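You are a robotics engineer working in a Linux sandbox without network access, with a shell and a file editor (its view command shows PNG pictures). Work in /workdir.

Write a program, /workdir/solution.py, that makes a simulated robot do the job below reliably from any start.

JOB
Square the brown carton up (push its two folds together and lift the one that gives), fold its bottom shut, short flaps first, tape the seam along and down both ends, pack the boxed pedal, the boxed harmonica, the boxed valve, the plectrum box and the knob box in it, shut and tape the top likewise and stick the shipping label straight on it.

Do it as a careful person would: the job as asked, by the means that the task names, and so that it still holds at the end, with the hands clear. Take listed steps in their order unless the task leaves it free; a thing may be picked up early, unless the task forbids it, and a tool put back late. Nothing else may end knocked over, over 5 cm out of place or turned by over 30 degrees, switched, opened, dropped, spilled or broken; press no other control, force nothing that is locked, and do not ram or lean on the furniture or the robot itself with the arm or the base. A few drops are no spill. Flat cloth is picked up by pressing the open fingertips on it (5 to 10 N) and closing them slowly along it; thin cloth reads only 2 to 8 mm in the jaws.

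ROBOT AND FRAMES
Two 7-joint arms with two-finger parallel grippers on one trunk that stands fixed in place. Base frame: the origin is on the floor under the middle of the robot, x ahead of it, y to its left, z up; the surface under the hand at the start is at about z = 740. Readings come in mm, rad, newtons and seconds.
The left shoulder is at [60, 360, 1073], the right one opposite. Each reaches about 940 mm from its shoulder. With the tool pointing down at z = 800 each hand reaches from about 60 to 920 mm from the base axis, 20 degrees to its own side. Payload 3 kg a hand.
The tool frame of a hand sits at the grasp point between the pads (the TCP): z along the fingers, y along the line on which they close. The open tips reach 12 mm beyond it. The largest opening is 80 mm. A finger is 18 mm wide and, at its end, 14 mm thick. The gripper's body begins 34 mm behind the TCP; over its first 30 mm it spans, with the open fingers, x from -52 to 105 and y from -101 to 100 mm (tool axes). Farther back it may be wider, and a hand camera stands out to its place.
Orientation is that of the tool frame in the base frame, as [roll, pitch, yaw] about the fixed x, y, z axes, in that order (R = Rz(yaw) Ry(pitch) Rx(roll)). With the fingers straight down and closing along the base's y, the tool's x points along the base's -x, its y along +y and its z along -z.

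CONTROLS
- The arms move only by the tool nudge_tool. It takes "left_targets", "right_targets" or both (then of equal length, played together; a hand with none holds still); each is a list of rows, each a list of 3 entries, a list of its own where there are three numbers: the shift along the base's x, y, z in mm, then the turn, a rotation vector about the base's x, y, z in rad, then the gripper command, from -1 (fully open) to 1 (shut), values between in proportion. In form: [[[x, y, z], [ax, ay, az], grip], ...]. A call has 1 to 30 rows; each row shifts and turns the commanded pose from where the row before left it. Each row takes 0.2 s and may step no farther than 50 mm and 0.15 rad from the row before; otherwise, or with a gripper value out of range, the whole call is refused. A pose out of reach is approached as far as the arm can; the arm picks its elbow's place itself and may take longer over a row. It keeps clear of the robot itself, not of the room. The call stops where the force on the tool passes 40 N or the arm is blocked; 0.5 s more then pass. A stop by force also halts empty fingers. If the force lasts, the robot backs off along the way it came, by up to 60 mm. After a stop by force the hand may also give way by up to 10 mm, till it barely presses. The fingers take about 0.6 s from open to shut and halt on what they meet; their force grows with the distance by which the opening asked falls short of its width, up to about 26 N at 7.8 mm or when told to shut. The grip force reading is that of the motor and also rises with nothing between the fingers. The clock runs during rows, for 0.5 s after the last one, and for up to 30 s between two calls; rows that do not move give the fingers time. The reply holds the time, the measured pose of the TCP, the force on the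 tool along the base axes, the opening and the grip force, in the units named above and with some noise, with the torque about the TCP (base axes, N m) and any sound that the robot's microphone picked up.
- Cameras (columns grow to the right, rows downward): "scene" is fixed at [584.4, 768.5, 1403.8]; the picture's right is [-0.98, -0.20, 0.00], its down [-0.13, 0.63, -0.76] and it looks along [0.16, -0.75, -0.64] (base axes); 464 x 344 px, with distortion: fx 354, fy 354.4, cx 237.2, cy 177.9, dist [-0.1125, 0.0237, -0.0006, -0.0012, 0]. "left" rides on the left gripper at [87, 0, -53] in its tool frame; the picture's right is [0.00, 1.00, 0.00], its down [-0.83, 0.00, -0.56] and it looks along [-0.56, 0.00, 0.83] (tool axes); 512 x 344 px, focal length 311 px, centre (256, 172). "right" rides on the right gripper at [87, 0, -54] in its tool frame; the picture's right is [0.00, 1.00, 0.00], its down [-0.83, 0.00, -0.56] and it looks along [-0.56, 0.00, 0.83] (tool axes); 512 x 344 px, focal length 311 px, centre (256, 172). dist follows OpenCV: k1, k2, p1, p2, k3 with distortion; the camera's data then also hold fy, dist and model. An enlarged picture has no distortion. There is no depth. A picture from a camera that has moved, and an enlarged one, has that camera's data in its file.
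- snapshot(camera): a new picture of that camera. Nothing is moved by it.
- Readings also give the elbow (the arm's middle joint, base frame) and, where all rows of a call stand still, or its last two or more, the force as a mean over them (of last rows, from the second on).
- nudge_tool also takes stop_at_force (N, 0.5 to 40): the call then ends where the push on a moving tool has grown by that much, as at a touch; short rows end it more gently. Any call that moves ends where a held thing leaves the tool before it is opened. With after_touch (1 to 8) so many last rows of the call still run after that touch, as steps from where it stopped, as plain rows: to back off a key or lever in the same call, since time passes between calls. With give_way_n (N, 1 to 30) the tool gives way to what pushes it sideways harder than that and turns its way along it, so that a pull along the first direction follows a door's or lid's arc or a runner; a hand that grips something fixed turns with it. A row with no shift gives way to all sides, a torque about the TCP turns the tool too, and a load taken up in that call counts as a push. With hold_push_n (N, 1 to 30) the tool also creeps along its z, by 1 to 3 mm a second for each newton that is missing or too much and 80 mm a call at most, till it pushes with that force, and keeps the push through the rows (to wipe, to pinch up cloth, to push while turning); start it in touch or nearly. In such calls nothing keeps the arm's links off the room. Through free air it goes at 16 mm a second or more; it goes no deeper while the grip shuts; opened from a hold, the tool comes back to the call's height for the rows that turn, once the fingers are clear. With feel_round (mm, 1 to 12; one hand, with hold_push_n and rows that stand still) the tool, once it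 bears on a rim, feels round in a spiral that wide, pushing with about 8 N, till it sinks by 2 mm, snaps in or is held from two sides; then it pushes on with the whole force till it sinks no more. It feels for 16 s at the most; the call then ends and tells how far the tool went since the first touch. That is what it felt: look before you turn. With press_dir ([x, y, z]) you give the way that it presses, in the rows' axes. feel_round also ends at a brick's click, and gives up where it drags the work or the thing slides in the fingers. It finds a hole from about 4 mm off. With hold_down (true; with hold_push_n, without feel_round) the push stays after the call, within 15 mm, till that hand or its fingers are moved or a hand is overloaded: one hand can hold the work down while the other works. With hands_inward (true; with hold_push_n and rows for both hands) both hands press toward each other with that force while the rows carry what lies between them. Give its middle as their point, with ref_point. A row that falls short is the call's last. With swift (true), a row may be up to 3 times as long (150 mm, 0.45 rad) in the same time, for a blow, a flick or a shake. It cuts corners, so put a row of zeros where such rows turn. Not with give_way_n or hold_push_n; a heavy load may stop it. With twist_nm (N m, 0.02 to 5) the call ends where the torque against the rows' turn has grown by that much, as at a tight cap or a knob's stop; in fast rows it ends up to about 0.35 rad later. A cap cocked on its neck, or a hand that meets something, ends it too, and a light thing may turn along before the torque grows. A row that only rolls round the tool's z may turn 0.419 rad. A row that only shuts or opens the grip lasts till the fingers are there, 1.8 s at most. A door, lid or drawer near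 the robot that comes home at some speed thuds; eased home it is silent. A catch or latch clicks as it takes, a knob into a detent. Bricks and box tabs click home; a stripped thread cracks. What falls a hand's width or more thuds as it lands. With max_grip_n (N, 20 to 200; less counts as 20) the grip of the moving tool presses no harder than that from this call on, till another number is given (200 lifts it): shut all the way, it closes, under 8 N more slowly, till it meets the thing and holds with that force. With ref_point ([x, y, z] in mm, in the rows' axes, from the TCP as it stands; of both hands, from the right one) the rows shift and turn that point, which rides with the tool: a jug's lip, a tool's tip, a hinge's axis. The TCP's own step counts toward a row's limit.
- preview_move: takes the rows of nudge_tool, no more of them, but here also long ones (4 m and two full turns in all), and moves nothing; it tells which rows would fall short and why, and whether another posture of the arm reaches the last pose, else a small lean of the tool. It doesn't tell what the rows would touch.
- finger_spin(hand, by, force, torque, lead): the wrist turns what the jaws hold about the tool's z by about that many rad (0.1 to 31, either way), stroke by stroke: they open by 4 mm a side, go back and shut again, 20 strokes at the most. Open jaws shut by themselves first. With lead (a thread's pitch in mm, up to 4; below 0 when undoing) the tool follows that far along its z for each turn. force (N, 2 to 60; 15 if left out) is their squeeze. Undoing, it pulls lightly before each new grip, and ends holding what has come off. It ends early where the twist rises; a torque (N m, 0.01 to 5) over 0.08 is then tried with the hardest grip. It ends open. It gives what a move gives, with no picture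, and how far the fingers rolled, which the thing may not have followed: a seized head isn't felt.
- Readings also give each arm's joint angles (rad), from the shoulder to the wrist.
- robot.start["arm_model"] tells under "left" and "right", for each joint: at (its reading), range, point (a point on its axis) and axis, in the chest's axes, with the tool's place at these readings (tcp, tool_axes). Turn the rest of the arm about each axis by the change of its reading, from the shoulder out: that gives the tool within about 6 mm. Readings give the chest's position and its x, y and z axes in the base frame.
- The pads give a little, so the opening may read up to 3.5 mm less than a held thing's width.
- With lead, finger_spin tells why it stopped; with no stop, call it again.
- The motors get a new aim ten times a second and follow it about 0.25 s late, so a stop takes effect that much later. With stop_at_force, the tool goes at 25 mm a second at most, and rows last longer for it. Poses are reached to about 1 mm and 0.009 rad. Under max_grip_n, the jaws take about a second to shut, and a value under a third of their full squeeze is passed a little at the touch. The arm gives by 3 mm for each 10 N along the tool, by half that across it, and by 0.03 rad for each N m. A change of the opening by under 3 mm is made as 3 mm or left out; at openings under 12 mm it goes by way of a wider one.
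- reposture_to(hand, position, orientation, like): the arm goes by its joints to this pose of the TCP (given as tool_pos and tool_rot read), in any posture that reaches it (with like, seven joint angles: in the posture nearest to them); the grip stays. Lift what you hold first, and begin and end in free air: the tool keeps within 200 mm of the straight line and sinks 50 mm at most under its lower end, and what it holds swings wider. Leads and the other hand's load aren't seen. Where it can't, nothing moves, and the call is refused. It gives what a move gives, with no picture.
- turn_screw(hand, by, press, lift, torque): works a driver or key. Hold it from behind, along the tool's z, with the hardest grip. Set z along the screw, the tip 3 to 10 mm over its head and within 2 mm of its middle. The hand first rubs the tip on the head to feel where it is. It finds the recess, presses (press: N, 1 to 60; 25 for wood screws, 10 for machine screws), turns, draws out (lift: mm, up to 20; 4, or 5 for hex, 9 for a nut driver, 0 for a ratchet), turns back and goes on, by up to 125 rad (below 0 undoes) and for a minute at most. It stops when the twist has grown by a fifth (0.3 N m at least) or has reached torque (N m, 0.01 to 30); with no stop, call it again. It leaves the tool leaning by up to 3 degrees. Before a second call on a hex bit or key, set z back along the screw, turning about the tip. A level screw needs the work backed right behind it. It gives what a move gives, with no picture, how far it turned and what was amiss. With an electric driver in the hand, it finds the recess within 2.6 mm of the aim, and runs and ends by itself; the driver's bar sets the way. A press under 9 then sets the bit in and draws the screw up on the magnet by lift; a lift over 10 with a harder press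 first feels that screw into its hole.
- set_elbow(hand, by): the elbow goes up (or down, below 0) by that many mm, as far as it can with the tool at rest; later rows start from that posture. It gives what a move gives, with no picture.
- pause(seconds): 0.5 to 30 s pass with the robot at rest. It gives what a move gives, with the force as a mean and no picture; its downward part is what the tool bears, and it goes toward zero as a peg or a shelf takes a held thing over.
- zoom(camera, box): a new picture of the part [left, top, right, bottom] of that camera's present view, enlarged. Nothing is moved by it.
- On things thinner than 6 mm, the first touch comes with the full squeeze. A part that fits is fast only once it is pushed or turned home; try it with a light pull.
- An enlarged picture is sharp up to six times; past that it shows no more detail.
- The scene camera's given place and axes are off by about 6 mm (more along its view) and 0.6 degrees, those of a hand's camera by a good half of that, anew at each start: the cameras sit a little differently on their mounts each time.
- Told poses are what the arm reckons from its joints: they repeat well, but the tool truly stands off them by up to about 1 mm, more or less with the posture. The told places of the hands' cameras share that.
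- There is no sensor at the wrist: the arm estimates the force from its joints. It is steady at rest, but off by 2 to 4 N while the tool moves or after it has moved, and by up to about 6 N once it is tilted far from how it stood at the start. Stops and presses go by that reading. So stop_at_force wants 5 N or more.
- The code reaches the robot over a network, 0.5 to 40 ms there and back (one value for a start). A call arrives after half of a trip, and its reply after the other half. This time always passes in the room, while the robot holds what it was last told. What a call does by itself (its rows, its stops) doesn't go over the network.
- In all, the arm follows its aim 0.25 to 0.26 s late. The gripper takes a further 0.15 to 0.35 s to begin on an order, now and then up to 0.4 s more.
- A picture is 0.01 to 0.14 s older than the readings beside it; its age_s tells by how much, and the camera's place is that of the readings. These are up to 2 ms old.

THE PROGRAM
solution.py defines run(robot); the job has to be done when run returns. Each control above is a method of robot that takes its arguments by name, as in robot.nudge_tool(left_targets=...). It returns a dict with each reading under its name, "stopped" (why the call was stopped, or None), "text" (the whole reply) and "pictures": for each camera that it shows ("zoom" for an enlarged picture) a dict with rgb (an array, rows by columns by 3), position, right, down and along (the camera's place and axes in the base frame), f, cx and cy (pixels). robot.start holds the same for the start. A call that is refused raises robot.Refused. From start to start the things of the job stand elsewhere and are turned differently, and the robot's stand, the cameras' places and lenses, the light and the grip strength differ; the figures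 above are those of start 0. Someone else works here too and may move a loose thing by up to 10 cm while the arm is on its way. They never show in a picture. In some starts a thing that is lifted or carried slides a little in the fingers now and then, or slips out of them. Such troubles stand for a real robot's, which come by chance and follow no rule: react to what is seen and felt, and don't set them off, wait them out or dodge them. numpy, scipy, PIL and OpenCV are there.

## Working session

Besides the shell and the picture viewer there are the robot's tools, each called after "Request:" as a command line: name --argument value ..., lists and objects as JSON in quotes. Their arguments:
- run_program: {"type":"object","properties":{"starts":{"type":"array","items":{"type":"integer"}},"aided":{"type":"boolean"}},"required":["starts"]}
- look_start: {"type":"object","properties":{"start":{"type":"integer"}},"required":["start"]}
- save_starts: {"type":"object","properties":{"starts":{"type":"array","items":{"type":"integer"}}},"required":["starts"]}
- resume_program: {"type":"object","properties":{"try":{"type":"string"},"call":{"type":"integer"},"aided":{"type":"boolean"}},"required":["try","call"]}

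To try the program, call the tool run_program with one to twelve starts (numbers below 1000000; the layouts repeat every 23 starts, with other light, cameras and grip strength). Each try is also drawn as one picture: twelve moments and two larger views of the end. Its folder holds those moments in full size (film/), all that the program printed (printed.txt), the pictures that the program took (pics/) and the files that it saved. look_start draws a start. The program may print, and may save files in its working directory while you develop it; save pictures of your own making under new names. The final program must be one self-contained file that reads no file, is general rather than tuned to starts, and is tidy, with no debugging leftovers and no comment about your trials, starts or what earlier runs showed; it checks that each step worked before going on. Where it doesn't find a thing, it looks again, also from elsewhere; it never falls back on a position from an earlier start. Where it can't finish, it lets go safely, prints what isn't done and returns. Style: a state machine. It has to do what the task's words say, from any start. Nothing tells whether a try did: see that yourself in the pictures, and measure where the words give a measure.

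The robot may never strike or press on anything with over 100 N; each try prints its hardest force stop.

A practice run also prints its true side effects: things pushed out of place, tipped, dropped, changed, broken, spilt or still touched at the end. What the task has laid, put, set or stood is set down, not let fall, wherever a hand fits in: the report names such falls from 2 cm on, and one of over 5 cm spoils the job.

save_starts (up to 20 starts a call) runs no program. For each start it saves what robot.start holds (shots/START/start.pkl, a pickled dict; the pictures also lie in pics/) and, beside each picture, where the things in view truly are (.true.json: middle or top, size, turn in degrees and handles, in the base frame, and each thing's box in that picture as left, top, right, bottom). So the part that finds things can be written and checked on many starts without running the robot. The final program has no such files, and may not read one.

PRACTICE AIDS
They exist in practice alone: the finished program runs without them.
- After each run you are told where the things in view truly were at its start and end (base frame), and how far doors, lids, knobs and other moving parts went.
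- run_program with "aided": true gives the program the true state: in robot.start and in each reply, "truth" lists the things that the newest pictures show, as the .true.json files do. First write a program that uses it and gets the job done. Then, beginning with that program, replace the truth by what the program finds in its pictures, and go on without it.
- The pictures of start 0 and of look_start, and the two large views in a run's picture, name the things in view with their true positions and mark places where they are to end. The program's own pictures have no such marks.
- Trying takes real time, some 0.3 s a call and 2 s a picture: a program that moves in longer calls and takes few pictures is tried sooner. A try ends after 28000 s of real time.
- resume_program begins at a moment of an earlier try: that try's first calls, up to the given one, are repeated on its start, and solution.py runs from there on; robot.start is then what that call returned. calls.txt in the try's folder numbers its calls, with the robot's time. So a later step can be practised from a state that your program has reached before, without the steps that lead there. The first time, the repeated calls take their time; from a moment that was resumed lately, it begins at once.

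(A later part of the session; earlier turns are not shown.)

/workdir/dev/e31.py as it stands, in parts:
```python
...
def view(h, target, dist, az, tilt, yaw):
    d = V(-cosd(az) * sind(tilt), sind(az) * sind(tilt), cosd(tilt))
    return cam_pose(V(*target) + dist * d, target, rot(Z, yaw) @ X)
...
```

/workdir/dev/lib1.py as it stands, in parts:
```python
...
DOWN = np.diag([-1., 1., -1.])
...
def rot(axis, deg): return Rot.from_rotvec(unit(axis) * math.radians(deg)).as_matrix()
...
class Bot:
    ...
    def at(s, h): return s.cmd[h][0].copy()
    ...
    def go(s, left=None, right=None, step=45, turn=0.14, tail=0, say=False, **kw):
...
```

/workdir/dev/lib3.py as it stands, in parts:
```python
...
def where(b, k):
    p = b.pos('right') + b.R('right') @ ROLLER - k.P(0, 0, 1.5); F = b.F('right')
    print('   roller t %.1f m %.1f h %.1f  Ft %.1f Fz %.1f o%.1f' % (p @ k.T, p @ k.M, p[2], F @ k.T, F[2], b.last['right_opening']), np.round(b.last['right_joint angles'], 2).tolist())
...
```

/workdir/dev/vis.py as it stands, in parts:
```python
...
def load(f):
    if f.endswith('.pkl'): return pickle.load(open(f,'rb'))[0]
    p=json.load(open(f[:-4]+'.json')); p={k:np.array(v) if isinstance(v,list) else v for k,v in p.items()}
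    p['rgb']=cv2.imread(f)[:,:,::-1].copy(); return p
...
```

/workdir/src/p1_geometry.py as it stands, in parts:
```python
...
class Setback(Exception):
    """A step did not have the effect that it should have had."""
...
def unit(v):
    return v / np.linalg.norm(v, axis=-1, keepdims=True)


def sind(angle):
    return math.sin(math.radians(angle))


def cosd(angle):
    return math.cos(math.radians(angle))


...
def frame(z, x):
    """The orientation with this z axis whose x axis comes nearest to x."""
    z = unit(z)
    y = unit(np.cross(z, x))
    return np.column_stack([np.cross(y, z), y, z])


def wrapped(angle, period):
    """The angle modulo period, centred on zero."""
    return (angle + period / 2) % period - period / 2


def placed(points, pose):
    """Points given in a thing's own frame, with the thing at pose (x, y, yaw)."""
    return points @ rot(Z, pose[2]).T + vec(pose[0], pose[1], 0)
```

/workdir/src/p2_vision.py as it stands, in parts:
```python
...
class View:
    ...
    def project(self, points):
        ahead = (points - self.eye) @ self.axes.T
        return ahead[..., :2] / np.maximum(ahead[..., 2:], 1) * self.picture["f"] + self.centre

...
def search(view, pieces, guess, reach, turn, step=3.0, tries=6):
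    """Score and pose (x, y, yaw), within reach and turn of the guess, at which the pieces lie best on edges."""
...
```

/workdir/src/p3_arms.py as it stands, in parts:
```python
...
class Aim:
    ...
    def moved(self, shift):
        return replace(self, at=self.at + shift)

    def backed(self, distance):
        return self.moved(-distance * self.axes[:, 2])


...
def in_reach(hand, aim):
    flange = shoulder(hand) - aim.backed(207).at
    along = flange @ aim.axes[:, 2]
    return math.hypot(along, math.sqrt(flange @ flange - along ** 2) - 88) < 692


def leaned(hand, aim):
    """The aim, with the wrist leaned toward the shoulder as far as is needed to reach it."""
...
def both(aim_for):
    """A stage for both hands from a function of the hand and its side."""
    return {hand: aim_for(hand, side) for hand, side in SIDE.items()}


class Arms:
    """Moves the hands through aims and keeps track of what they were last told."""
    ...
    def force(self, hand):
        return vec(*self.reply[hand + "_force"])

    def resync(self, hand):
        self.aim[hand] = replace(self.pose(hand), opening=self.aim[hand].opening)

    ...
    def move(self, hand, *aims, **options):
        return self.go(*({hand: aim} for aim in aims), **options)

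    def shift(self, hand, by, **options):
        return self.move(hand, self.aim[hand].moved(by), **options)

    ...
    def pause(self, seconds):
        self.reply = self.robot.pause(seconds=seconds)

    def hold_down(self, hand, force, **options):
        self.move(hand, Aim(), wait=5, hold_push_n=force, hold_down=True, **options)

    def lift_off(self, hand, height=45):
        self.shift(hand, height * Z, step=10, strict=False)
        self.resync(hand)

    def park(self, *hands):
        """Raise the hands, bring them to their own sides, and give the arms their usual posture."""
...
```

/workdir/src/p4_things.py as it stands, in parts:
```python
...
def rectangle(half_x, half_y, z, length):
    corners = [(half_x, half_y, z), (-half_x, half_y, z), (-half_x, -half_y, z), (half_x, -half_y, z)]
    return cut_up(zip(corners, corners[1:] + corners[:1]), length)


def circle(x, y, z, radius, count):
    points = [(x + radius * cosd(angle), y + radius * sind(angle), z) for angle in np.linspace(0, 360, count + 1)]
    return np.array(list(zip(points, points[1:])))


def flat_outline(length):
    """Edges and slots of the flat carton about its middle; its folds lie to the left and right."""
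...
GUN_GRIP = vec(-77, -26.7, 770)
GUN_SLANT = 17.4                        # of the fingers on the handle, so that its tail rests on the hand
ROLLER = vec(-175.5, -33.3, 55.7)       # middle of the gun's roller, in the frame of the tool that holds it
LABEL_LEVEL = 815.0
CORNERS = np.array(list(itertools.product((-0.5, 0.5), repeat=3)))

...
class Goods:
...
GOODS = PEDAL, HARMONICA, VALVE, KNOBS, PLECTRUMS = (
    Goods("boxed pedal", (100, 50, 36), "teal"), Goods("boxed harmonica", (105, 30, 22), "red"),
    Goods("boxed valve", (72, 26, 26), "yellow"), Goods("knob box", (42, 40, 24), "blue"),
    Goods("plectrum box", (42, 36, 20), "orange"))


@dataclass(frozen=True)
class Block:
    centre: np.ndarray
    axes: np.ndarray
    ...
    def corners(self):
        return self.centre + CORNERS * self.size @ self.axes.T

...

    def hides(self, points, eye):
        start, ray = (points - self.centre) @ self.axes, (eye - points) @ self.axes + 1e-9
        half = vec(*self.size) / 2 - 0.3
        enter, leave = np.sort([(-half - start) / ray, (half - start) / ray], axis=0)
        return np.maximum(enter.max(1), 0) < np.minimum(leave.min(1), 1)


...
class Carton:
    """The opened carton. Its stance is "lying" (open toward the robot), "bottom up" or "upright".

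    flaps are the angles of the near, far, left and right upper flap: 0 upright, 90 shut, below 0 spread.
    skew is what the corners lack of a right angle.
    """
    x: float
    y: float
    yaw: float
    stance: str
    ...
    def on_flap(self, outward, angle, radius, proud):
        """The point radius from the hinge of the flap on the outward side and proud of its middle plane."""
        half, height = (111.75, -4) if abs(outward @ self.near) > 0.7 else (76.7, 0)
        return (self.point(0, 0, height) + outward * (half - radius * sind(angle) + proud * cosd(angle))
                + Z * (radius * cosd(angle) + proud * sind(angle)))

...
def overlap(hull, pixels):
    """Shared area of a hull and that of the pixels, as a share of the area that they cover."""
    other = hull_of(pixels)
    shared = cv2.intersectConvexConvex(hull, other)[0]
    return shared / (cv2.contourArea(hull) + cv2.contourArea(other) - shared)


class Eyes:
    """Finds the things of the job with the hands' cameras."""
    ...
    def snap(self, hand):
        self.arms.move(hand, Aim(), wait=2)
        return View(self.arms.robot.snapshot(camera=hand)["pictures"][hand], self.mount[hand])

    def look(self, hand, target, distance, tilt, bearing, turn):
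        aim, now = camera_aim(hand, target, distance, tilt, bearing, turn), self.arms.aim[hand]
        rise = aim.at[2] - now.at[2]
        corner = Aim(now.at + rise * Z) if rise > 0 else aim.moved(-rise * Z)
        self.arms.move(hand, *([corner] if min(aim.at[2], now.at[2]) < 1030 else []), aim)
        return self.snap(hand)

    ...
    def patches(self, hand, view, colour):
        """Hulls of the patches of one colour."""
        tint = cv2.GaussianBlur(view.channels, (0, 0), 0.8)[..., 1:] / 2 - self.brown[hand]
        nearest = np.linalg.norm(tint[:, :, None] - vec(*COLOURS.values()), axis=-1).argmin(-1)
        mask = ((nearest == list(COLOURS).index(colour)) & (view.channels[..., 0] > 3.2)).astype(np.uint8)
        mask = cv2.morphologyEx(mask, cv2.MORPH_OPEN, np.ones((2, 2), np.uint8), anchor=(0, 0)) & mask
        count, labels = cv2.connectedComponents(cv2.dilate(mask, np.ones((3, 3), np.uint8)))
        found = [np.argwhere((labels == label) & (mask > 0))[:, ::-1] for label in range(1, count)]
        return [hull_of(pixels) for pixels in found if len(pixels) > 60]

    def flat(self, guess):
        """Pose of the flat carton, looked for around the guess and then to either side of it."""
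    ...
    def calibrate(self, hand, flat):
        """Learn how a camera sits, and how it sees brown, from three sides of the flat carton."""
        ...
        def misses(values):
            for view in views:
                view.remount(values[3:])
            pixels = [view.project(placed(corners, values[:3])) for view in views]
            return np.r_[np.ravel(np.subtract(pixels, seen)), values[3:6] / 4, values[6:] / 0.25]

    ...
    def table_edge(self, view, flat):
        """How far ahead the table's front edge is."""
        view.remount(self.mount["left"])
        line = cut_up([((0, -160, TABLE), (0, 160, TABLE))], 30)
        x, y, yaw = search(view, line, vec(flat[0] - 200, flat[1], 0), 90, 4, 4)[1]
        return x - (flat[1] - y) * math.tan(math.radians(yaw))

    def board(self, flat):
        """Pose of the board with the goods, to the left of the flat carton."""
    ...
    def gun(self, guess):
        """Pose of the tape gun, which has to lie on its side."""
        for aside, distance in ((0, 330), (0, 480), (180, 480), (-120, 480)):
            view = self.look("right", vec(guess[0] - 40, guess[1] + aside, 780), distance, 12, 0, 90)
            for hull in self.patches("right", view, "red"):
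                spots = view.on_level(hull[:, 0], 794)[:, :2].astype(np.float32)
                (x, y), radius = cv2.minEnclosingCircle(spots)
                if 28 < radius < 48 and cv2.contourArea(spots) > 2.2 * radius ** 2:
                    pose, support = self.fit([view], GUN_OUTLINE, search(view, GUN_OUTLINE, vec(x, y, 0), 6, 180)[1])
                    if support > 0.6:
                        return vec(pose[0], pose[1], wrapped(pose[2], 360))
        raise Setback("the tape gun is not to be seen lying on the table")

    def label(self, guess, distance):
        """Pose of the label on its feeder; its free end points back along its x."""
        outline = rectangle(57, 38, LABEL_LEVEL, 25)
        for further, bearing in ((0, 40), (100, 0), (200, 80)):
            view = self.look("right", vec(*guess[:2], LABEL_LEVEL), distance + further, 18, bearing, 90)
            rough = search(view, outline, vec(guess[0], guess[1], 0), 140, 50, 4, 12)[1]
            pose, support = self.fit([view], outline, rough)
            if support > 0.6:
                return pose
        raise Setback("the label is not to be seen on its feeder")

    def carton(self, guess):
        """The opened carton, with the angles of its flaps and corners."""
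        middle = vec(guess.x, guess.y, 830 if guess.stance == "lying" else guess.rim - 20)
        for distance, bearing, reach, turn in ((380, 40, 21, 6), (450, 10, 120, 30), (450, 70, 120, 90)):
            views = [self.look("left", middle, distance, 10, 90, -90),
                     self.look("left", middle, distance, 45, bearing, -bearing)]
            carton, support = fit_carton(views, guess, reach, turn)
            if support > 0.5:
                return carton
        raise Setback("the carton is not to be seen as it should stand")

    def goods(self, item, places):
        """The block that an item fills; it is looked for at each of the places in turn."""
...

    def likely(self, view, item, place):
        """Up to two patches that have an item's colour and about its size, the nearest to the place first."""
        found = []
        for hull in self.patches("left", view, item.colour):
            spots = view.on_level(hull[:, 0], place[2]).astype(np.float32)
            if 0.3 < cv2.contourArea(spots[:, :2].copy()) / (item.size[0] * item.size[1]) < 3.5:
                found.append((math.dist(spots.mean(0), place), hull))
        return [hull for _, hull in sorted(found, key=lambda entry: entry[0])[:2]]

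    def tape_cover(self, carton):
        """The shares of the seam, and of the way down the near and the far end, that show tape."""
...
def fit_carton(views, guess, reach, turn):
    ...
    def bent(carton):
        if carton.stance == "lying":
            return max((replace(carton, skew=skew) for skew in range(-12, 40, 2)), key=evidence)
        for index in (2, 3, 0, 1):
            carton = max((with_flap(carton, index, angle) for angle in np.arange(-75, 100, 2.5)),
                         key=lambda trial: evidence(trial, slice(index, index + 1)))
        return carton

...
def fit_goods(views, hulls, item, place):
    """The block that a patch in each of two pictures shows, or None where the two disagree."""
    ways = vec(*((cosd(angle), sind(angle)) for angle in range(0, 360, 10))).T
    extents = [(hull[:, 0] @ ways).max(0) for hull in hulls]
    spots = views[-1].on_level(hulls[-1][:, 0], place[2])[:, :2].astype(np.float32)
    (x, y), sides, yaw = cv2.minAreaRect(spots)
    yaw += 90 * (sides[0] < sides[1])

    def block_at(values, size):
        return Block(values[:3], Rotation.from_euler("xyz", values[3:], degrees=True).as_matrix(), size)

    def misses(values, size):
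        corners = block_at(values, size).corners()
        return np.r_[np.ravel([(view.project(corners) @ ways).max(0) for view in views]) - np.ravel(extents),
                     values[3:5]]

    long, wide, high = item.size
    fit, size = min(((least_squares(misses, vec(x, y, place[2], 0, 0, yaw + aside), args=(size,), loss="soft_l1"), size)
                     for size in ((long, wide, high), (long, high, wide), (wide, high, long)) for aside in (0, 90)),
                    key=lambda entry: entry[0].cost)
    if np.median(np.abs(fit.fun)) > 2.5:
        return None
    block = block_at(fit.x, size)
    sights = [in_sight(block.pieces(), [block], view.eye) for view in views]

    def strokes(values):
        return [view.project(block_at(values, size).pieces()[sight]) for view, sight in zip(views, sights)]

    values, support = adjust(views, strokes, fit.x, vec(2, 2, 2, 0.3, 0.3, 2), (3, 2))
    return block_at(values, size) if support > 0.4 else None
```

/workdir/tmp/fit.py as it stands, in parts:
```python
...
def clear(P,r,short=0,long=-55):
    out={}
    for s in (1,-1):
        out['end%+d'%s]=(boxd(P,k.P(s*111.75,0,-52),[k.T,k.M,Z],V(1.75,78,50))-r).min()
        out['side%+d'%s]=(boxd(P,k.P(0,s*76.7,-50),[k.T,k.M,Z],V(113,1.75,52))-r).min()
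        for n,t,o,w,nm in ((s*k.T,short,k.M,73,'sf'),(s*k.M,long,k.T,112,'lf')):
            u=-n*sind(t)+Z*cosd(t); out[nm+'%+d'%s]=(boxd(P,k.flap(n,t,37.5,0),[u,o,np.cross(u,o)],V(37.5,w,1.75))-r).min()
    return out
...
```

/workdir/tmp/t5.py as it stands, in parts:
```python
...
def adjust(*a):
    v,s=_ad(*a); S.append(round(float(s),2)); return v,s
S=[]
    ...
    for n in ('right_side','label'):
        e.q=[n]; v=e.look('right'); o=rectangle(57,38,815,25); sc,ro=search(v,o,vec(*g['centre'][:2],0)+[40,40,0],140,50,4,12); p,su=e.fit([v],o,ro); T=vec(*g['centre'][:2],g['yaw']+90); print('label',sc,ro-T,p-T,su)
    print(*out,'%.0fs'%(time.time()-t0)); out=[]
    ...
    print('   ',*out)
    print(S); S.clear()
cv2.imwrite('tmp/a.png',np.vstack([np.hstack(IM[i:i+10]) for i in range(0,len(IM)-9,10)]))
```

```bash
cd /workdir; python3 - <<'E'
import re
s=open('src/p4_things.py').read()
s=s.replace("""        mask = cv2.morphologyEx(mask, cv2.MORPH_OPEN, np.ones((2, 2), np.uint8), anchor=(0, 0)) & mask
""","""        square = np.ones((2, 2), np.uint8)
        mask = cv2.dilate(cv2.erode(mask, square, anchor=(0, 0)), square, anchor=(1, 1))
""")
s=s.replace("extents = [(hull[:, 0] @ ways).max(0) for hull in hulls]","extents = [(hull[:, 0] @ ways).max(0) + 0.5 for hull in hulls]")
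open('src/p4_things.py','w').write(s)
E
python3 tmp/t5.py 2>&1 | cut -c1-330
```

```text
label -1.0930366511291059 [ 1. -1.  0.] [ 0.6 -0.6  0. ] 0.9375
label -1.1313171340583374 [ 1. -1.  0.] [ 1.  -0.9  0.1] 1.0
_start0 [ 2.1  3.8 -0.2] [ 1.3  0.8 -0.1] [ 2.9  0.6 -1.8  0.  -0.   0.1] [ 0.9 -0.1  0.1] [-3.6 -3.2  6.7 -0.2  0.1  0. ] edge 562 board [ 2.6  0.7 -0.2] gun [ 1.4 -1.6 -0.2] gun [ 1.3 -1.5  0.2] 7s
    pedal [ 1.6  0.6 -3.1] True -0.0 2.5 onica [1.5 1.2 6. ] (105, 22, 30) 0.1 4.5 valve [ 2.7 -0.3 -6.7] True -0.5 5.6 b box [ 1.3  0.1 -4.5] True 0.4 1.3 m box [ 0.7  0.6 -0.4] True -0.2 6.1
[0.93, 1.0, 0.98, 1.0, 0.94, 0.95, 1.0, 0.67, 0.78, 0.67, 0.94, 1.0, 0.74, 0.69, 0.86, 0.85, 0.73]
label -1.0078386307121312 [-1.   0.   0.4] [-1.3  0.3  0.3] 1.0
label -1.257079782428677 [-2.   1.   0.4] [-2.   0.7  0.3] 0.8125
start12 [ 0.7 -3.4  0.3] [ 0.6 -0.9  0.1] [-0.8 -0.5  2.9  0.   0.1  0. ] [-0.9  0.2  0.2] [-0.8 -1.8  6.7 -0.  -0.1 -0. ] edge 511 board [ 2.1 -1.1  0.4] gun [-1.  -0.4  0.2] gun [-0.4 -0.2  0.3] 6s
    pedal [ 1.8 -0.1 -1.7] True 0.6 2.5 onica [ 2. -0.  5.] (105, 22, 30) 1.4 6.3 valve [ 2.8 -0.8 -4.2] True 0.5 6.4 b box [ 1.5 -1.5 -2.8] True 0.7 2.3 m box [ 0.2 -0.9 -0.4] True 0.2 5.7
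[0.83, 1.0, 1.0, 1.0, 1.0, 0.92, 0.98, 0.72, 0.82, 0.69, 1.0, 0.81, 0.79, 0.68, 0.72, 0.82, 0.8]
label -1.2431388932572265 [0. 1. 0.] [0.1 0.5 0.1] 1.0
label -1.2758006537981543 [0. 0. 0.] [-0.6 -0.4  0.1] 0.8125
_start3 [1.6 1.4 0.6] [0.9 0.3 0.6] [-0.2 -0.5  2.5  0.  -0.1 -0. ] [1.3 0.9 0.5] [-0.5  3.1  1.6  0.  -0.1 -0. ] edge 511 board [ 0.3 -0.5  0.4] gun [ 0.9 -0.4  0.3] gun [ 0.4 -1.   0.8] 6s
    pedal [ 1.3 -0.8 -4.3] True -0.5 2.6 onica [-0.  -0.9  3.7] (105, 22, 30) 0.1 2.9 valve [ 2.2 -0.2 -3.1] True 1.1 7.7 b box [ 0.4 -1.6 -4.2] True -0.0 3.0 m box [-0.1 -1.4 -2.4] True -0.1 4.3
[0.75, 1.0, 1.0, 1.0, 0.94, 0.87, 1.0, 0.56, 0.73, 0.73, 1.0, 0.81, 0.85, 0.77, 0.58, 0.68, 0.74]
label -1.3028595288061589 [-1.  2.  0.] [-1.   2.5 -0.1] 0.75
label -1.3622552668607382 [0. 2. 0.] [-0.3  2.1 -0.3] 0.5
_start9 [-4.2  2.5  0.4] [0.2 0.  0.5] [ 2.3 -2.7 -4.2 -0.2 -0.2 -0. ] [-0.6  2.1  0.7] [-1.  -1.8 -0.1 -0.1  0.1  0. ] edge 510 board [ 1.  -0.4  0.5] gun [ 0.6 -0.  -0.5] gun [ 0.8 -0.4 -0. ] 6s
    pedal [ 3.4 -0.7 -4.8] True 0.5 3.5 onica [ 0.4  0.1 -2.6] True 0.4 0.7 valve [ 3.  -1.7 -5.1] True -0.2 6.8 b box [ 1.5 -0.8 -2.5] True 1.1 1.9 m box [ 0.1 -0.8 -2.2] True 1.0 3.6
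[0.71, 0.97, 1.0, 1.0, 0.97, 0.93, 0.98, 0.64, 0.88, 0.9, 0.75, 0.5, 0.9, 0.88, 0.86, 0.87, 0.8]
```

View /workdir/tmp/a.png

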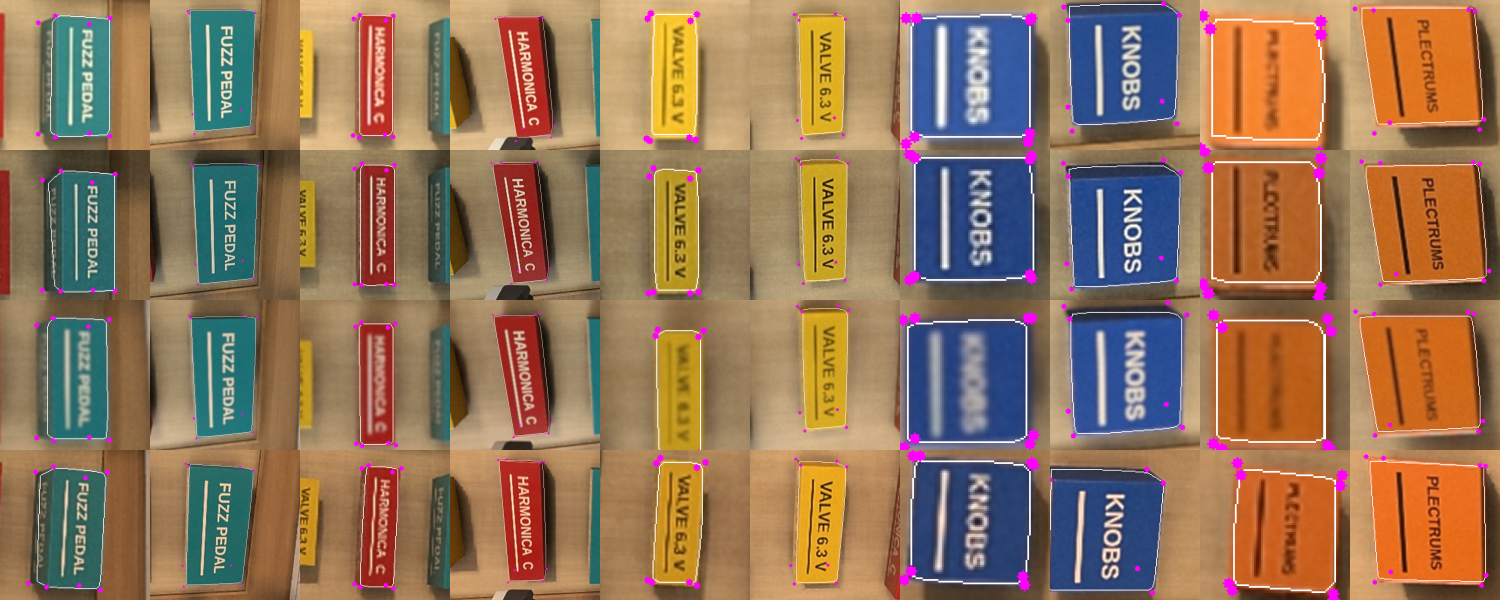

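```bash
cd /workdir; python3 - <<'E'
s=open('src/p4_things.py').read()
a=s.index("    def misses(values, size):")
s=s[:a]+'''    def misses(values, size):
        """A patch holds the lit top, and may hold the shaded sides."""
        reach = np.hstack([view.project(block_at(values, size).corners()) @ ways for view in views])
        top, whole = reach[1::2].max(0), reach.max(0)
        return np.r_[extents - np.clip(extents, top, whole), 0.05 * (extents - top), values[3:5]]

    def refined(size):
        fit = min((least_squares(misses, vec(x, y, place[2], 0, 0, yaw + aside), args=(size,), loss="soft_l1")
                   for aside in (0, 90)), key=lambda trial: trial.cost)
        rough = block_at(fit.x, size)
        lid = rectangle(size[0] / 2, size[1] / 2, size[2] / 2, max(size) / 5)

        def strokes(values):
            block = block_at(values, size)
            return [view.project(block.centre + lid @ block.axes.T) for view in views]

        values, support = adjust(views, strokes, fit.x, vec(2, 2, 2, 0.2, 0.2, 2), (3, 2))
        return support - np.abs(misses(values, size)).mean() / 2, block_at(values, size)

    long, wide, high = item.size
    score, block = max(map(refined, {(long, wide, high), (long, high, wide), (wide, high, long)}),
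                       key=lambda entry: entry[0])
    return block if score > 0.2 else None
'''
s=s.replace("extents = [(hull[:, 0] @ ways).max(0) + 0.5 for hull in hulls]","extents = np.hstack([(hull[:, 0] @ ways).max(0) + 0.5 for hull in hulls])")
s=s.replace("        rough = block_at(fit.x, size)\n","")
open('src/p4_things.py','w').write(s)
E
sed -i 's/^        return support - np.abs(misses(values, size)).mean() \/ 2, block_at(values, size)/&/' src/p4_things.py
python3 - <<'E'
s=open('/workdir/tmp/t5.py').read()
s=s.replace("    print(S); S.clear()","    print(S[11:]); S.clear()").replace("print('label',sc,ro-T,p-T,su)","0")
open('/workdir/tmp/t5.py','w').write(s)
E
python3 tmp/t5.py 2>&1 | grep -v start | cut -c1-330
```

```text
    pedal [ 0.8  1.1 -2.5] True -0.1 0.2 onica [ 0.8  0.5 -1.3] True -0.1 0.8 valve [ 0.9  0.9 -4.1] True -0.4 1.4 b box [ 1.   0.3 -4.2] True 0.1 0.4 m box [ 2.3 -0.   2.7] True 0.2 2.7
[1.0, 0.75, 0.71, 0.56, 0.88, 0.62, 0.88, 0.75, 0.62, 0.47, 0.93, 0.5, 0.78, 0.5, 0.61]
    pedal [ 0.6  0.2 -1. ] True 0.5 0.6 onica [ 0.7  0.1 -1.1] True 0.3 0.7 valve [ 0.9  0.  -2.4] True 0.3 0.9 b box [ 1.1 -1.2 -2.4] True 0.4 0.5 m box [ 1.4 -1.6  0.8] True 2.0 9.4
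[0.81, 0.89, 0.5, 0.5, 0.95, 0.76, 1.0, 0.86, 0.62, 0.56, 0.88, 0.69, 0.69, 0.62, 0.68]
    pedal [ 0.5 -0.4 -3.4] True 0.0 1.4 onica [-0.2 -0.6 -3. ] True 0.4 0.7 valve [ 0.6 -0.2 -2.9] True 0.1 0.7 b box [ 0.7 -1.  -3.4] True 0.5 1.5 m box [-0.4 -0.4 -5. ] True 1.0 2.1
[0.81, 0.89, 0.46, 0.69, 0.91, 0.71, 1.0, 0.64, 0.56, 0.75, 0.9, 0.59, 0.64, 0.62, 0.43]
    pedal [ 2.1 -0.7 -3.7] True 0.3 0.7 onica [ 0.5  0.2 -2.7] True 0.5 0.7 valve [ 1.1 -0.1 -2.4] True 0.1 1.3 b box [ 1.3 -0.6 -2.2] True 1.0 0.7 m box [ 1.  -1.4 -0.2] True 1.0 1.0
[0.5, 0.93, 0.39, 0.44, 0.92, 0.76, 0.75, 0.89, 0.75, 0.59, 0.97, 0.75, 0.83, 0.58, 0.68]
```

```bash
cd /workdir; cat dev/kin.py | sed -n 1,65p; python3 - <<'E'
import pickle, numpy as np
L=pickle.load(open('dev/layouts.pkl','rb'))
print(type(L), list(L[0].keys()))
for i in range(23):
    t=L[i]; f=lambda n: '%4d,%4d,%4d'%(*t[n]['centre'][:2],t[n]['yaw']) if n in t else '      -       '
    print('%2d'%i,'car',f('brown carton'),'gun',f('red tape gun'),'lab',f('shipping label'),'brd',f('goods board'),' '.join('%s%d/%d'%(n.replace('boxed ','')[:2],t[n]['centre'][0],(t[n]['yaw'])%180-90) for n in sorted([n for n in t if 'box' in n],key=lambda n:t[n]['centre'][0])))
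E
```

```text
import pickle, numpy as np
from scipy.spatial.transform import Rotation as Rot
_M = pickle.load(open('/workdir/shots/0/start.pkl', 'rb'))['arm_model']
CH = np.array([0, 0, 1073.])
def _rod(a, t):
    K = np.array([[0, -a[2], a[1]], [a[2], 0, -a[0]], [-a[1], a[0], 0]]); return np.eye(3) + np.sin(t) * K + (1 - np.cos(t)) * K @ K
def fk(h, q):
    m = _M[h]; R = np.eye(3); t = np.zeros(3); ax = []; pt = []
    for i in range(7):
        a = np.array(m['axis'][i]); a /= np.linalg.norm(a); p = np.array(m['point'][i])
        ax.append(R @ a); pt.append(R @ p + t + CH)
        r = _rod(a, q[i] - m['at'][i]); t = R @ (p - r @ p) + t; R = R @ r
    return R @ m['tcp'] + t + CH, R @ np.array(m['tool_axes']).T, np.array(ax), np.array(pt)
def q0(h): return np.array(_M[h]['at'])
def ik(h, p, R, q=None, it=40):
    q = q0(h) if q is None else np.array(q, float); lo, hi = np.array(_M[h]['range']).T
    for _ in range(it):
        p1, R1, ax, pt = fk(h, q)
        e = np.r_[(p - p1) / 300, Rot.from_matrix(R @ R1.T).as_rotvec()]
        if np.linalg.norm(e) < 1e-3: break
        J = np.vstack([np.cross(ax, p1 - pt).T / 300, ax.T]); w = np.ones(7)
        for _ in range(3):
            Jw = J * w; dq = w * (Jw.T @ np.linalg.solve(Jw @ Jw.T + 1e-3 * np.eye(6), e))
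            bad = ((q + dq < lo) & (q <= lo + 1e-6)) | ((q + dq > hi) & (q >= hi - 1e-6))
            if not bad.any(): break
            w[bad] = 0
        q = np.clip(q + dq * min(1, .3 / (np.abs(dq).max() + 1e-9)), lo, hi); q[3] = max(q[3], .5)
    p1, R1, ax, pt = fk(h, q)
    return q, np.linalg.norm(p - p1), np.degrees(np.linalg.norm(Rot.from_matrix(R @ R1.T).as_rotvec()))
def path(h, poses, q=None, say=True):
    q = q0(h) if q is None else q; ok = True
    for n, (p, R) in enumerate(poses):
        p0, R0 = fk(h, q)[:2]; rv = Rot.from_matrix(R @ R0.T).as_rotvec(); k = int(max(1, np.linalg.norm(p - p0) / 60, np.linalg.norm(rv) / .2)); worst = 0
        for i in range(1, k + 1):
            q, e, a = ik(h, p0 + (p - p0) * i / k, Rot.from_rotvec(rv * i / k).as_matrix() @ R0, q); worst = max(worst, e, a)
        pt = fk(h, q)[3]; ok &= worst < 1.5
        if say: print(h[0], n, np.round(p), 'err %.0f/%.0f worst %.0f' % (e, a, worst), 'SW %.0f' % np.linalg.norm(pt[4] - pt[0]), 'q', ' '.join('%.1f' % v for v in q), 'W', pt[4].round())
    return q, ok
def _grid(x, y, z, d=20):
    return np.array(np.meshgrid(*[np.linspace(a, b, max(2, int((b - a) / d) + 1)) for a, b in (x, y, z)])).reshape(3, -1).T
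_BODY = np.vstack([_grid((-20, 20), (-101, 101), (-75, -34)), _grid((-30, 30), (-95, 95), (-100, -70)), _grid((-52, -29), (-17, 17), (-86, -48)), _grid((30, 105), (-20, 20), (-86, -52))])
def cloud(h, q, opening=80):
    """points with radii of hand, wrist, forearm"""
    p, R, ax, pt = fk(h, q); o = opening / 2
    fing = np.vstack([_grid((-9, 9), (s * o, s * (o + 14))[::s], (-34, 12), 12) for s in (1, -1)])
    P = [np.vstack([_BODY, fing]) @ R.T + p]; r = [np.zeros(len(P[0]))]
    z = R[:, 2]; F = p - 207 * z; W = pt[4]
    for a, b, rad, n in ((p - 140 * z, p - 240 * z, 46, 5), (F, W, 50, 3), (W - ax[5] * 50, W + ax[5] * 50, 52, 3), (W, pt[3], 60, 10)):
        P.append(np.linspace(a, b, n)); r.append(np.full(n, rad))
    return np.vstack(P), np.concatenate(r)
def gap(a, b):
    return (np.linalg.norm(a[0][:, None] - b[0][None], axis=2) - a[1][:, None] - b[1][None]).min()

def gun_cloud(p, R):
    d = np.radians(17.4); h = np.array([np.cos(d), 0, -np.sin(d)]); w = np.array([np.sin(d), 0, np.cos(d)]); n = np.array([0, 1., 0])
    g = np.vstack([_grid((-12, 165), (-12, 113), (-30, 30), 30), _grid((165, 295), (22, 45), (-16, 16), 30)])
    P = np.array([-175.5, -33.3, 55.7]) + g @ np.array([h, n, w])
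    return P @ R.T + p, np.zeros(len(P))

def which(a, b):
    D = np.linalg.norm(a[0][:, None] - b[0][None], axis=2) - a[1][:, None] - b[1][None]; i, j = np.unravel_index(D.argmin(), D.shape)
    def nm(i, n):
        k = n - i
        return 'forearm' if k <= 10 else 'housing' if k <= 13 else 'link6' if k <= 16 else 'wrist' if k <= 21 else 'body' if i < len(_BODY) else 'finger'
    return nm(i, len(a[1])) + '/' + nm(j, len(b[1]))
<class 'dict'> ['brown carton', 'boxed pedal', 'brown carton inside', 'boxed harmonica', 'boxed valve', 'plectrum box', 'knob box', 'shipping label', 'brown carton back bottom flap', 'red tape gun', 'brown carton back wall', 'brown carton back top flap', 'brown carton left bottom flap', 'goods board', 'brown carton front bottom flap', 'label feeder', 'kitchen scale tare button', 'brown carton left wall']
 0 car  740,  44, -88 gun  770,-290,   0 lab  774,-450, -90 brd  765, 295, -90 pl655/0 kn655/0 va725/0 ha795/0 pe875/0
 1 car  715,  24, -79 gun  701,-331,   0 lab  743,-506, -74 brd  696, 276,  84 pe586/-6 ha666/-6 va736/-6 pl801/-6 kn809/-6
 2 car  693,  17, -94 gun  685,-330,   3 lab  707,-494,-104 brd  706, 243, -92 kn595/-2 pl597/-2 va666/-2 ha736/-2 pe816/-2
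 3 car  696,  43, -82 gun  713,-282,  -2 lab  688,-439,-102 brd  715, 295, -90 pl605/0 kn605/0 va675/0 ha745/0 pe825/0
 4 car  722, 151, -97 gun  715,-184,  -6 lab  667,-343,-102 brd  699, 392, -88 pl588/2 kn591/2 va659/2 ha729/2 pe809/2
 5 car  732,  76, -89 gun  683,-280,   0 lab  743,-442,-109 brd  726, 295, -88 pl615/2 kn618/2 va686/2 ha756/2 pe836/2
 6 car  669,  11, -89 gun  682,-344,   2 lab  779,-499,-107 brd  755, 250,  89 pe645/-1 ha725/-1 va795/-1 pl864/-1 kn866/-1
 7 car  693,   1, -73 gun  691,-341,   8 lab  719,-514, -81 brd  726, 244, -94 kn614/-4 pl619/-4 va686/-4 ha756/-4 pe836/-4
 8 car  745,  68, -89 gun  696,-277, -10 lab  680,-459,-105 brd  720, 287, -92 kn609/-2 pl612/-2 va680/-2 ha750/-2 pe830/-2
 9 car  693, 145, -82 gun  705,-175, -10 lab  760,-341, -90 brd       -        kn629/-4 pl635/-4 va702/-4 ha772/-4 pe851/-4
10 car  655,  58, -83 gun  681,-283,   0 lab  688,-456, -96 brd  736, 303, 103 pe629/13 ha707/13 va775/13 kn834/13 pl853/13
11 car  740,  96, -90 gun  748,-232,   0 lab  745,-424, -92 brd  748, 346, -91 kn638/-1 pl639/-1 va708/-1 ha778/-1 pe858/-1
12 car  703, -59,-114 gun  720,-390,   0 lab  724,-541,-104 brd  710, 224, -90 pl600/0 kn600/0 va670/0 ha740/0 pe820/0
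13 car  734,   6,-107 gun  778,-335,  -1 lab  704,-489,-118 brd       -        pe681/7 ha760/7 va830/7 kn894/7 pl904/7
14 car  700,  70, -90 gun  720,-290,   0 lab  724,-450, -90 brd       -        pe655/-4 ha735/-4 va805/-4 pl871/-4 kn878/-4
15 car  689,  53,-102 gun  690,-287,  -2 lab  762,-440, -95 brd  704, 293, -91 kn593/-1 pl595/-1 va664/-1 ha734/-1 pe814/-1
16 car  664, -42, -95 gun  711,-388,  -8 lab  736,-565, -82 brd  756, 200, -92 kn644/-2 pl648/-2 va716/-2 ha786/-2 pe866/-2
17 car  700,  20, -90 gun  720,-340,   0 lab  724,-500, -90 brd  714, 273, -89 pl604/1 kn604/1 va674/1 ha744/1 pe824/1
18 car  722,  60, -96 gun  727,-288,   1 lab  778,-458, -75 brd  714, 295, -88 pl603/2 kn605/2 va674/2 ha744/2 pe824/2
19 car  728, 106, -93 gun  770,-240,   0 lab  817,-418, -68 brd  728, 345, -99 kn613/-9 pl626/-9 va689/-9 ha758/-9 pe837/-9
20 car  696,  12, -91 gun       -        lab  664,-522, -76 brd  736, 238, -91 kn625/-1 pl626/-1 va696/-1 ha766/-1 pe846/-1
21 car  691, -43, -76 gun  727,-390,  -6 lab  752,-567, -77 brd  732, 183, -90 kn621/0 pl622/0 va692/0 ha762/0 pe842/0
22 car  667,  78, -86 gun       -        lab  695,-448, -95 brd  713, 297, -90 pl603/0 kn604/0 va673/0 ha743/0 pe823/0
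```

```bash
cd /workdir; cat > src/p5_job.py <<'E'
# ---------------------------------------------------------------------------- poses of the hands

def pointing(way, lean, camera):
    """Fingers down, leaning by lean toward way; the camera is on the side given."""
    return frame(way * sind(lean) - Z * cosd(lean), x=camera)


def touching(hand, point, normal, axes):
    """Shut fingertips on a point of a surface that has this normal."""
    for _ in range(3):
        aim = Aim(point - axes @ vec(9 * np.clip(-normal @ axes[:, 0] / 0.15, -1, 1), 0, 12), axes, 0)
        axes = leaned(hand, aim).axes
    return aim


def clamping(point, turn, half, spin):
    """Both hands' fingertips on the walls that stand half to either side of point, spun about that line."""
    way = vec(sind(spin), 0, -cosd(spin))
    return both(lambda hand, side: Aim(point + turn @ Y * side * (half + 13.6),
                                       turn @ frame(way * sind(12) - side * Y * cosd(12), x=-way), 40))


def shifted(stage, shift):
    """A stage with each hand moved by shift(side)."""
    return {hand: aim.moved(shift(SIDE[hand])) for hand, aim in stage.items()}


def raised(stage, height):
    return shifted(stage, lambda side: height * Z)


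def gun_grip(gun, back=0, roll=0):
    """The right hand on the handle of the gun that lies at this pose."""
    return Aim(placed(GUN_GRIP - back * X, gun), rot(Z, gun[2]) @ rot(X, -roll) @ rot(Y, -GUN_SLANT) @ DOWN, 50)


def goods_grip(block):
    """The left hand on the top of a block, leaning as little as the arm's reach allows; also the width held."""
    top, options = vec(*block.centre[:2], block.top()), []
    for axis in (0, 1)[:1 + (block.size[0] < 50)]:
        along = unit(block.axes[:, axis] * vec(1, 1, 0))
        along *= np.sign(along @ vec(0.4, 1, 0))
        for pitch, roll in itertools.product(range(18, 32, 2), range(-24, 25, 2)):
            width = block.size[1 - axis]
            aim = Aim(top - (3 + 12 * sind(abs(roll))) * Z, rot(along, roll) @ pointing(along, pitch, along), width + 14)
            if in_reach("left", aim):
                options.append((abs(roll) + pitch / 2 + 4 * axis, aim, width))
    if not options:
        raise Setback("it lies out of reach")
    return min(options, key=lambda option: option[0])[1:]


def label_grip(tip, forward, pitch):
    """The right hand with its fingertips at tip, pointing forward and down, one finger over the other."""
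    axes = frame(forward * cosd(pitch) - Z * sind(pitch), x=np.cross(forward, Z))
    return Aim(tip - 12 * axes[:, 2], axes)


# ---------------------------------------------------------------------------- the job

class Job:
    """The state machine. Each state is a method that does one step, checks it, and returns the next state."""

    TRIES = 4

    def __init__(self, robot):
        self.arms = Arms(robot)
        self.eyes = Eyes(self.arms)
        self.flat = vec(690, 0, 0)          # poses (x, y, yaw) as last seen
        self.board = self.gun = self.gun_home = self.label = None
        self.edge = None                    # of the table
        self.carton = None
        self.roller = ROLLER
        self.packed = {}                    # blocks in the carton, by item
        self.held = None                    # item in the left hand, and where it was taken from
        self.places = []                    # where the next item is to be looked for
        self.to_do = ["square the carton", "fold the bottom", "tape the bottom", "turn the carton upright",
                      *(f"pack the {item.name}" for item in GOODS), "fold the top", "tape the top", "stick the label on"]

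    def run(self):
        state, tries = self.survey, Counter()
        while state:
            key = state, len(self.to_do)
            tries[key] += 1
            if tries[key] > self.TRIES * (2 if state == self.pick else 1):
                break
            try:
                state = state()
            except (Setback, self.arms.robot.Refused) as trouble:
                print(f"{state.__name__}: {trouble}")
                state = self.recover(state)
        self.let_go()
        print("Not done: " + ", ".join(self.to_do) if self.to_do else "The carton is packed, taped and labelled.")

    def done(self, step):
        if step in self.to_do:
            self.to_do.remove(step)

    @property
    def end(self):
        return "top" if self.carton.stance == "upright" else "bottom"

    def back_off(self):
        for hand in SIDE:
            self.arms.resync(hand)
            aim = self.arms.aim[hand]
            if aim.at[2] < 1000:
                self.arms.move(hand, aim.backed(15), aim.backed(15).moved(60 * Z), step=15, strict=False)

    def recover(self, state):
        """Get the hands clear after a setback, and choose the state that tries again."""
        self.back_off()
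        if self.holds_gun():
            self.arms.park("left")
            return self.return_gun
        if self.held and self.arms.pose("left").opening > 15:
            return self.put_back
        self.held = None
        self.arms.park()
        return {self.fold_short: self.spread_long, self.fold_long: self.spread_long, self.tape: self.take_gun,
                self.return_gun: self.tidy_gun, self.stow: self.pick, self.put_back: self.pick,
                self.stick_label: self.take_label}.get(state, state)

    def let_go(self):
        try:
            if self.holds_gun():
                self.return_gun()
            if self.held:
                self.put_back()
        except (Setback, self.arms.robot.Refused):
            self.back_off()
        self.arms.park()

    def see_carton(self, **expected):
        self.arms.park("right")
        self.carton = self.eyes.carton(replace(self.carton, **expected))
        return self.carton

    def room(self, points):
        """How far the nearest of these points is from the goods board or the gun's roll."""
        beside = np.abs((points - vec(*self.board[:2], 0)) @ rot(Z, self.board[2]))[:, :2] - (155, 85)
        return min(beside.max(1).min(), np.linalg.norm(points[:, :2] - self.gun[:2], axis=1).min() - 55)

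    def work_place(self, stance):
        """Where the carton has to stand for the gun to reach both its ends."""
        x = min(self.edge + 150, 662 if stance == "upright" else 675)
        return Carton(x, float(np.clip(-15, self.gun_home[1] + 190, self.board[1] - 250)), -8, stance)

    # ------------------------------------------------------------------------ squaring

    def survey(self):
        arms, eyes = self.arms, self.eyes
        arms.park()
        self.flat, wide = eyes.flat(self.flat)
        self.flat = eyes.calibrate("left", self.flat)
        self.edge = eyes.table_edge(wide, self.flat)
        self.board = eyes.board(self.flat)
        arms.park("left")
        self.flat = eyes.calibrate("right", self.flat)
        self.gun = self.gun_home = eyes.gun(self.flat + vec(60, -260, 0))
        self.label = eyes.label(self.gun + vec(-30, -170, 0), 330)
        arms.park("right")
        return self.align

    def align(self):
        """Slide the flat carton to lie square with the table's edge, with room for a finger at each fold."""
        arms = self.arms
        needs = np.vstack([flat_outline(25)[:, 0], vec((-34, 209, 0), (34, 209, 0), (-34, -209, 0), (-6, -209, 0))])
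        goal = max((vec(self.edge + x, (self.gun[1] + self.board[1]) / 2 + y, 0)
                    for x in range(135, 176, 10) for y in range(-70, 40, 2)),
                   key=lambda pose: min(self.room(placed(needs, pose)), 12) - 0.02 * math.dist(pose[:2], self.flat[:2]))
        self.flat = self.eyes.flat(self.flat)[0]
        if (self.room(placed(needs, self.flat)) > min(self.room(placed(needs, goal)) - 2, 4)
                and 130 < self.flat[0] - self.edge < 180 and abs(self.flat[2]) < 5):
            return self.square

        def pressing(pose, heights):
            return both(lambda hand, side: Aim(placed(vec(0, 115 * side, heights[hand]), pose),
                                               rot(Z, pose[2]) @ pointing(X, 8, side * Y), 0))

        heights = dict.fromkeys(SIDE, 772)
        arms.go(raised(pressing(self.flat, heights), 120), pressing(self.flat, heights), step=30)
        for hand in SIDE:
            if not arms.shift(hand, -20 * Z, step=3, stop_at_force=6):
                raise Setback("the flat carton is not under the fingers")
            heights[hand] = arms.pose(hand).at[2] - 3
        arms.go(pressing(self.flat, heights), pressing(goal, heights), step=6, turn=2, strict=False)
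        arms.go(raised(pressing(goal, heights), 150), step=25)
        arms.park("right")
        self.flat = goal
        return self.align

    def square(self):
        """Push the two folds together and lift the right one, which gives."""
        def spot(left, ahead, up):
            return Aim(placed(vec(ahead, 75 + left, TABLE + up), self.flat))

        def lifting(angle, squeeze):
            return {"left": spot(118 - squeeze, 0, 15),
                    "right": spot(squeeze - 119 - 150 * cosd(angle), -20, 11.75 + 150 * sind(angle))}

        arms, turn = self.arms, rot(Z, self.flat[2])
        beside = {"left": Aim(spot(125, 0, 15).at, turn @ pointing(-Y, 8, Y), 40),
                  "right": Aim(spot(-275, -20, 17).at, turn @ pointing(X, 15, -Y), 0)}
        arms.go(raised(beside, 130), raised(beside, 25), step=30)
        if arms.go(beside, step=5, stop_at_force=8):
            arms.go(raised(beside, 130))
            return self.survey
        arms.go(lifting(2, 14), step=2.5)
        arms.go(lifting(10, 14), step=2)
        arms.go(*map(lifting, (15, 20, 25, 30, 40, 50, 60), (10, 6, 3, 1, 0, 0, 0)), step=8)
        arms.pause(8)
        arms.move("right", *(lifting(*step)["right"] for step in ((50, 0), (40, -2), (30, -8), (25, -25))), step=10)
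        arms.go({"left": spot(140, 0, 200), "right": spot(-290, -20, 200)})
        self.carton = Carton(*placed(vec(0, 12, 0), self.flat)[:2], self.flat[2], "lying", skew=55)
        try:
            self.see_carton()
        except Setback:
            return self.align
        return self.overbend

    def overbend(self):
        """Hold the lowest flap down and bend the corners past square, so that they spring back to it."""
        arms, carton = self.arms, self.carton
        ahead, left = -carton.near, carton.left

        def spot(leftward, forward, up):
            return vec(carton.x, carton.y, TABLE + up) + (leftward + 76.75 * sind(carton.skew)) * left + forward * ahead

        def pushing(angle):
            if angle <= 90:
                return Aim(spot(-121 - 150 * cosd(angle), -10, 7 + 150 * sind(angle)), frame(-Z, x=-left), 0)
            return Aim(spot(-110 - 140 * cosd(angle) - 15 * sind(angle), -10, 3.5 + 140 * sind(angle) - 15 * cosd(angle)),
                       pointing(left, (angle - 80) / 2, -left), 0)

        angle, flat_hand = 90 - carton.skew, pointing(ahead, 60, -ahead)
        start = pushing(angle).moved(-18 * left)
        arms.go({"left": Aim(spot(60, -220, 200), frame(-Z, x=-ahead), 0), "right": start.moved(70 * Z - 60 * left)})
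        arms.move("left", Aim(spot(-40, -190, 80), flat_hand), Aim(spot(-40, -160, 32)), Aim(spot(-40, -118, 26)))
        if not arms.shift("left", -22 * Z, step=3, stop_at_force=6):
            raise Setback("the lowest flap is not under the fingers")
        arms.shift("left", -6 * Z, step=3)
        arms.move("right", start.moved(40 * Z), start, step=20)
        arms.move("right", *map(pushing, [*np.arange(angle, 90, 10), 90, 100, 110, 120, 130, 140]), step=10)
        arms.pause(12)
        arms.move("right", *map(pushing, (130, 120, 110, 100, 90, 80)), pushing(75).moved(70 * Z - 30 * left), step=15)
        arms.move("left", Aim(spot(-40, -122, 30)), Aim(spot(-40, -190, 60)), Aim(spot(0, -230, 200), frame(-Z, x=-ahead)))
        x, y, _ = spot(0, 0, 0)
        if self.see_carton(x=x, y=y, skew=2).skew > 5:
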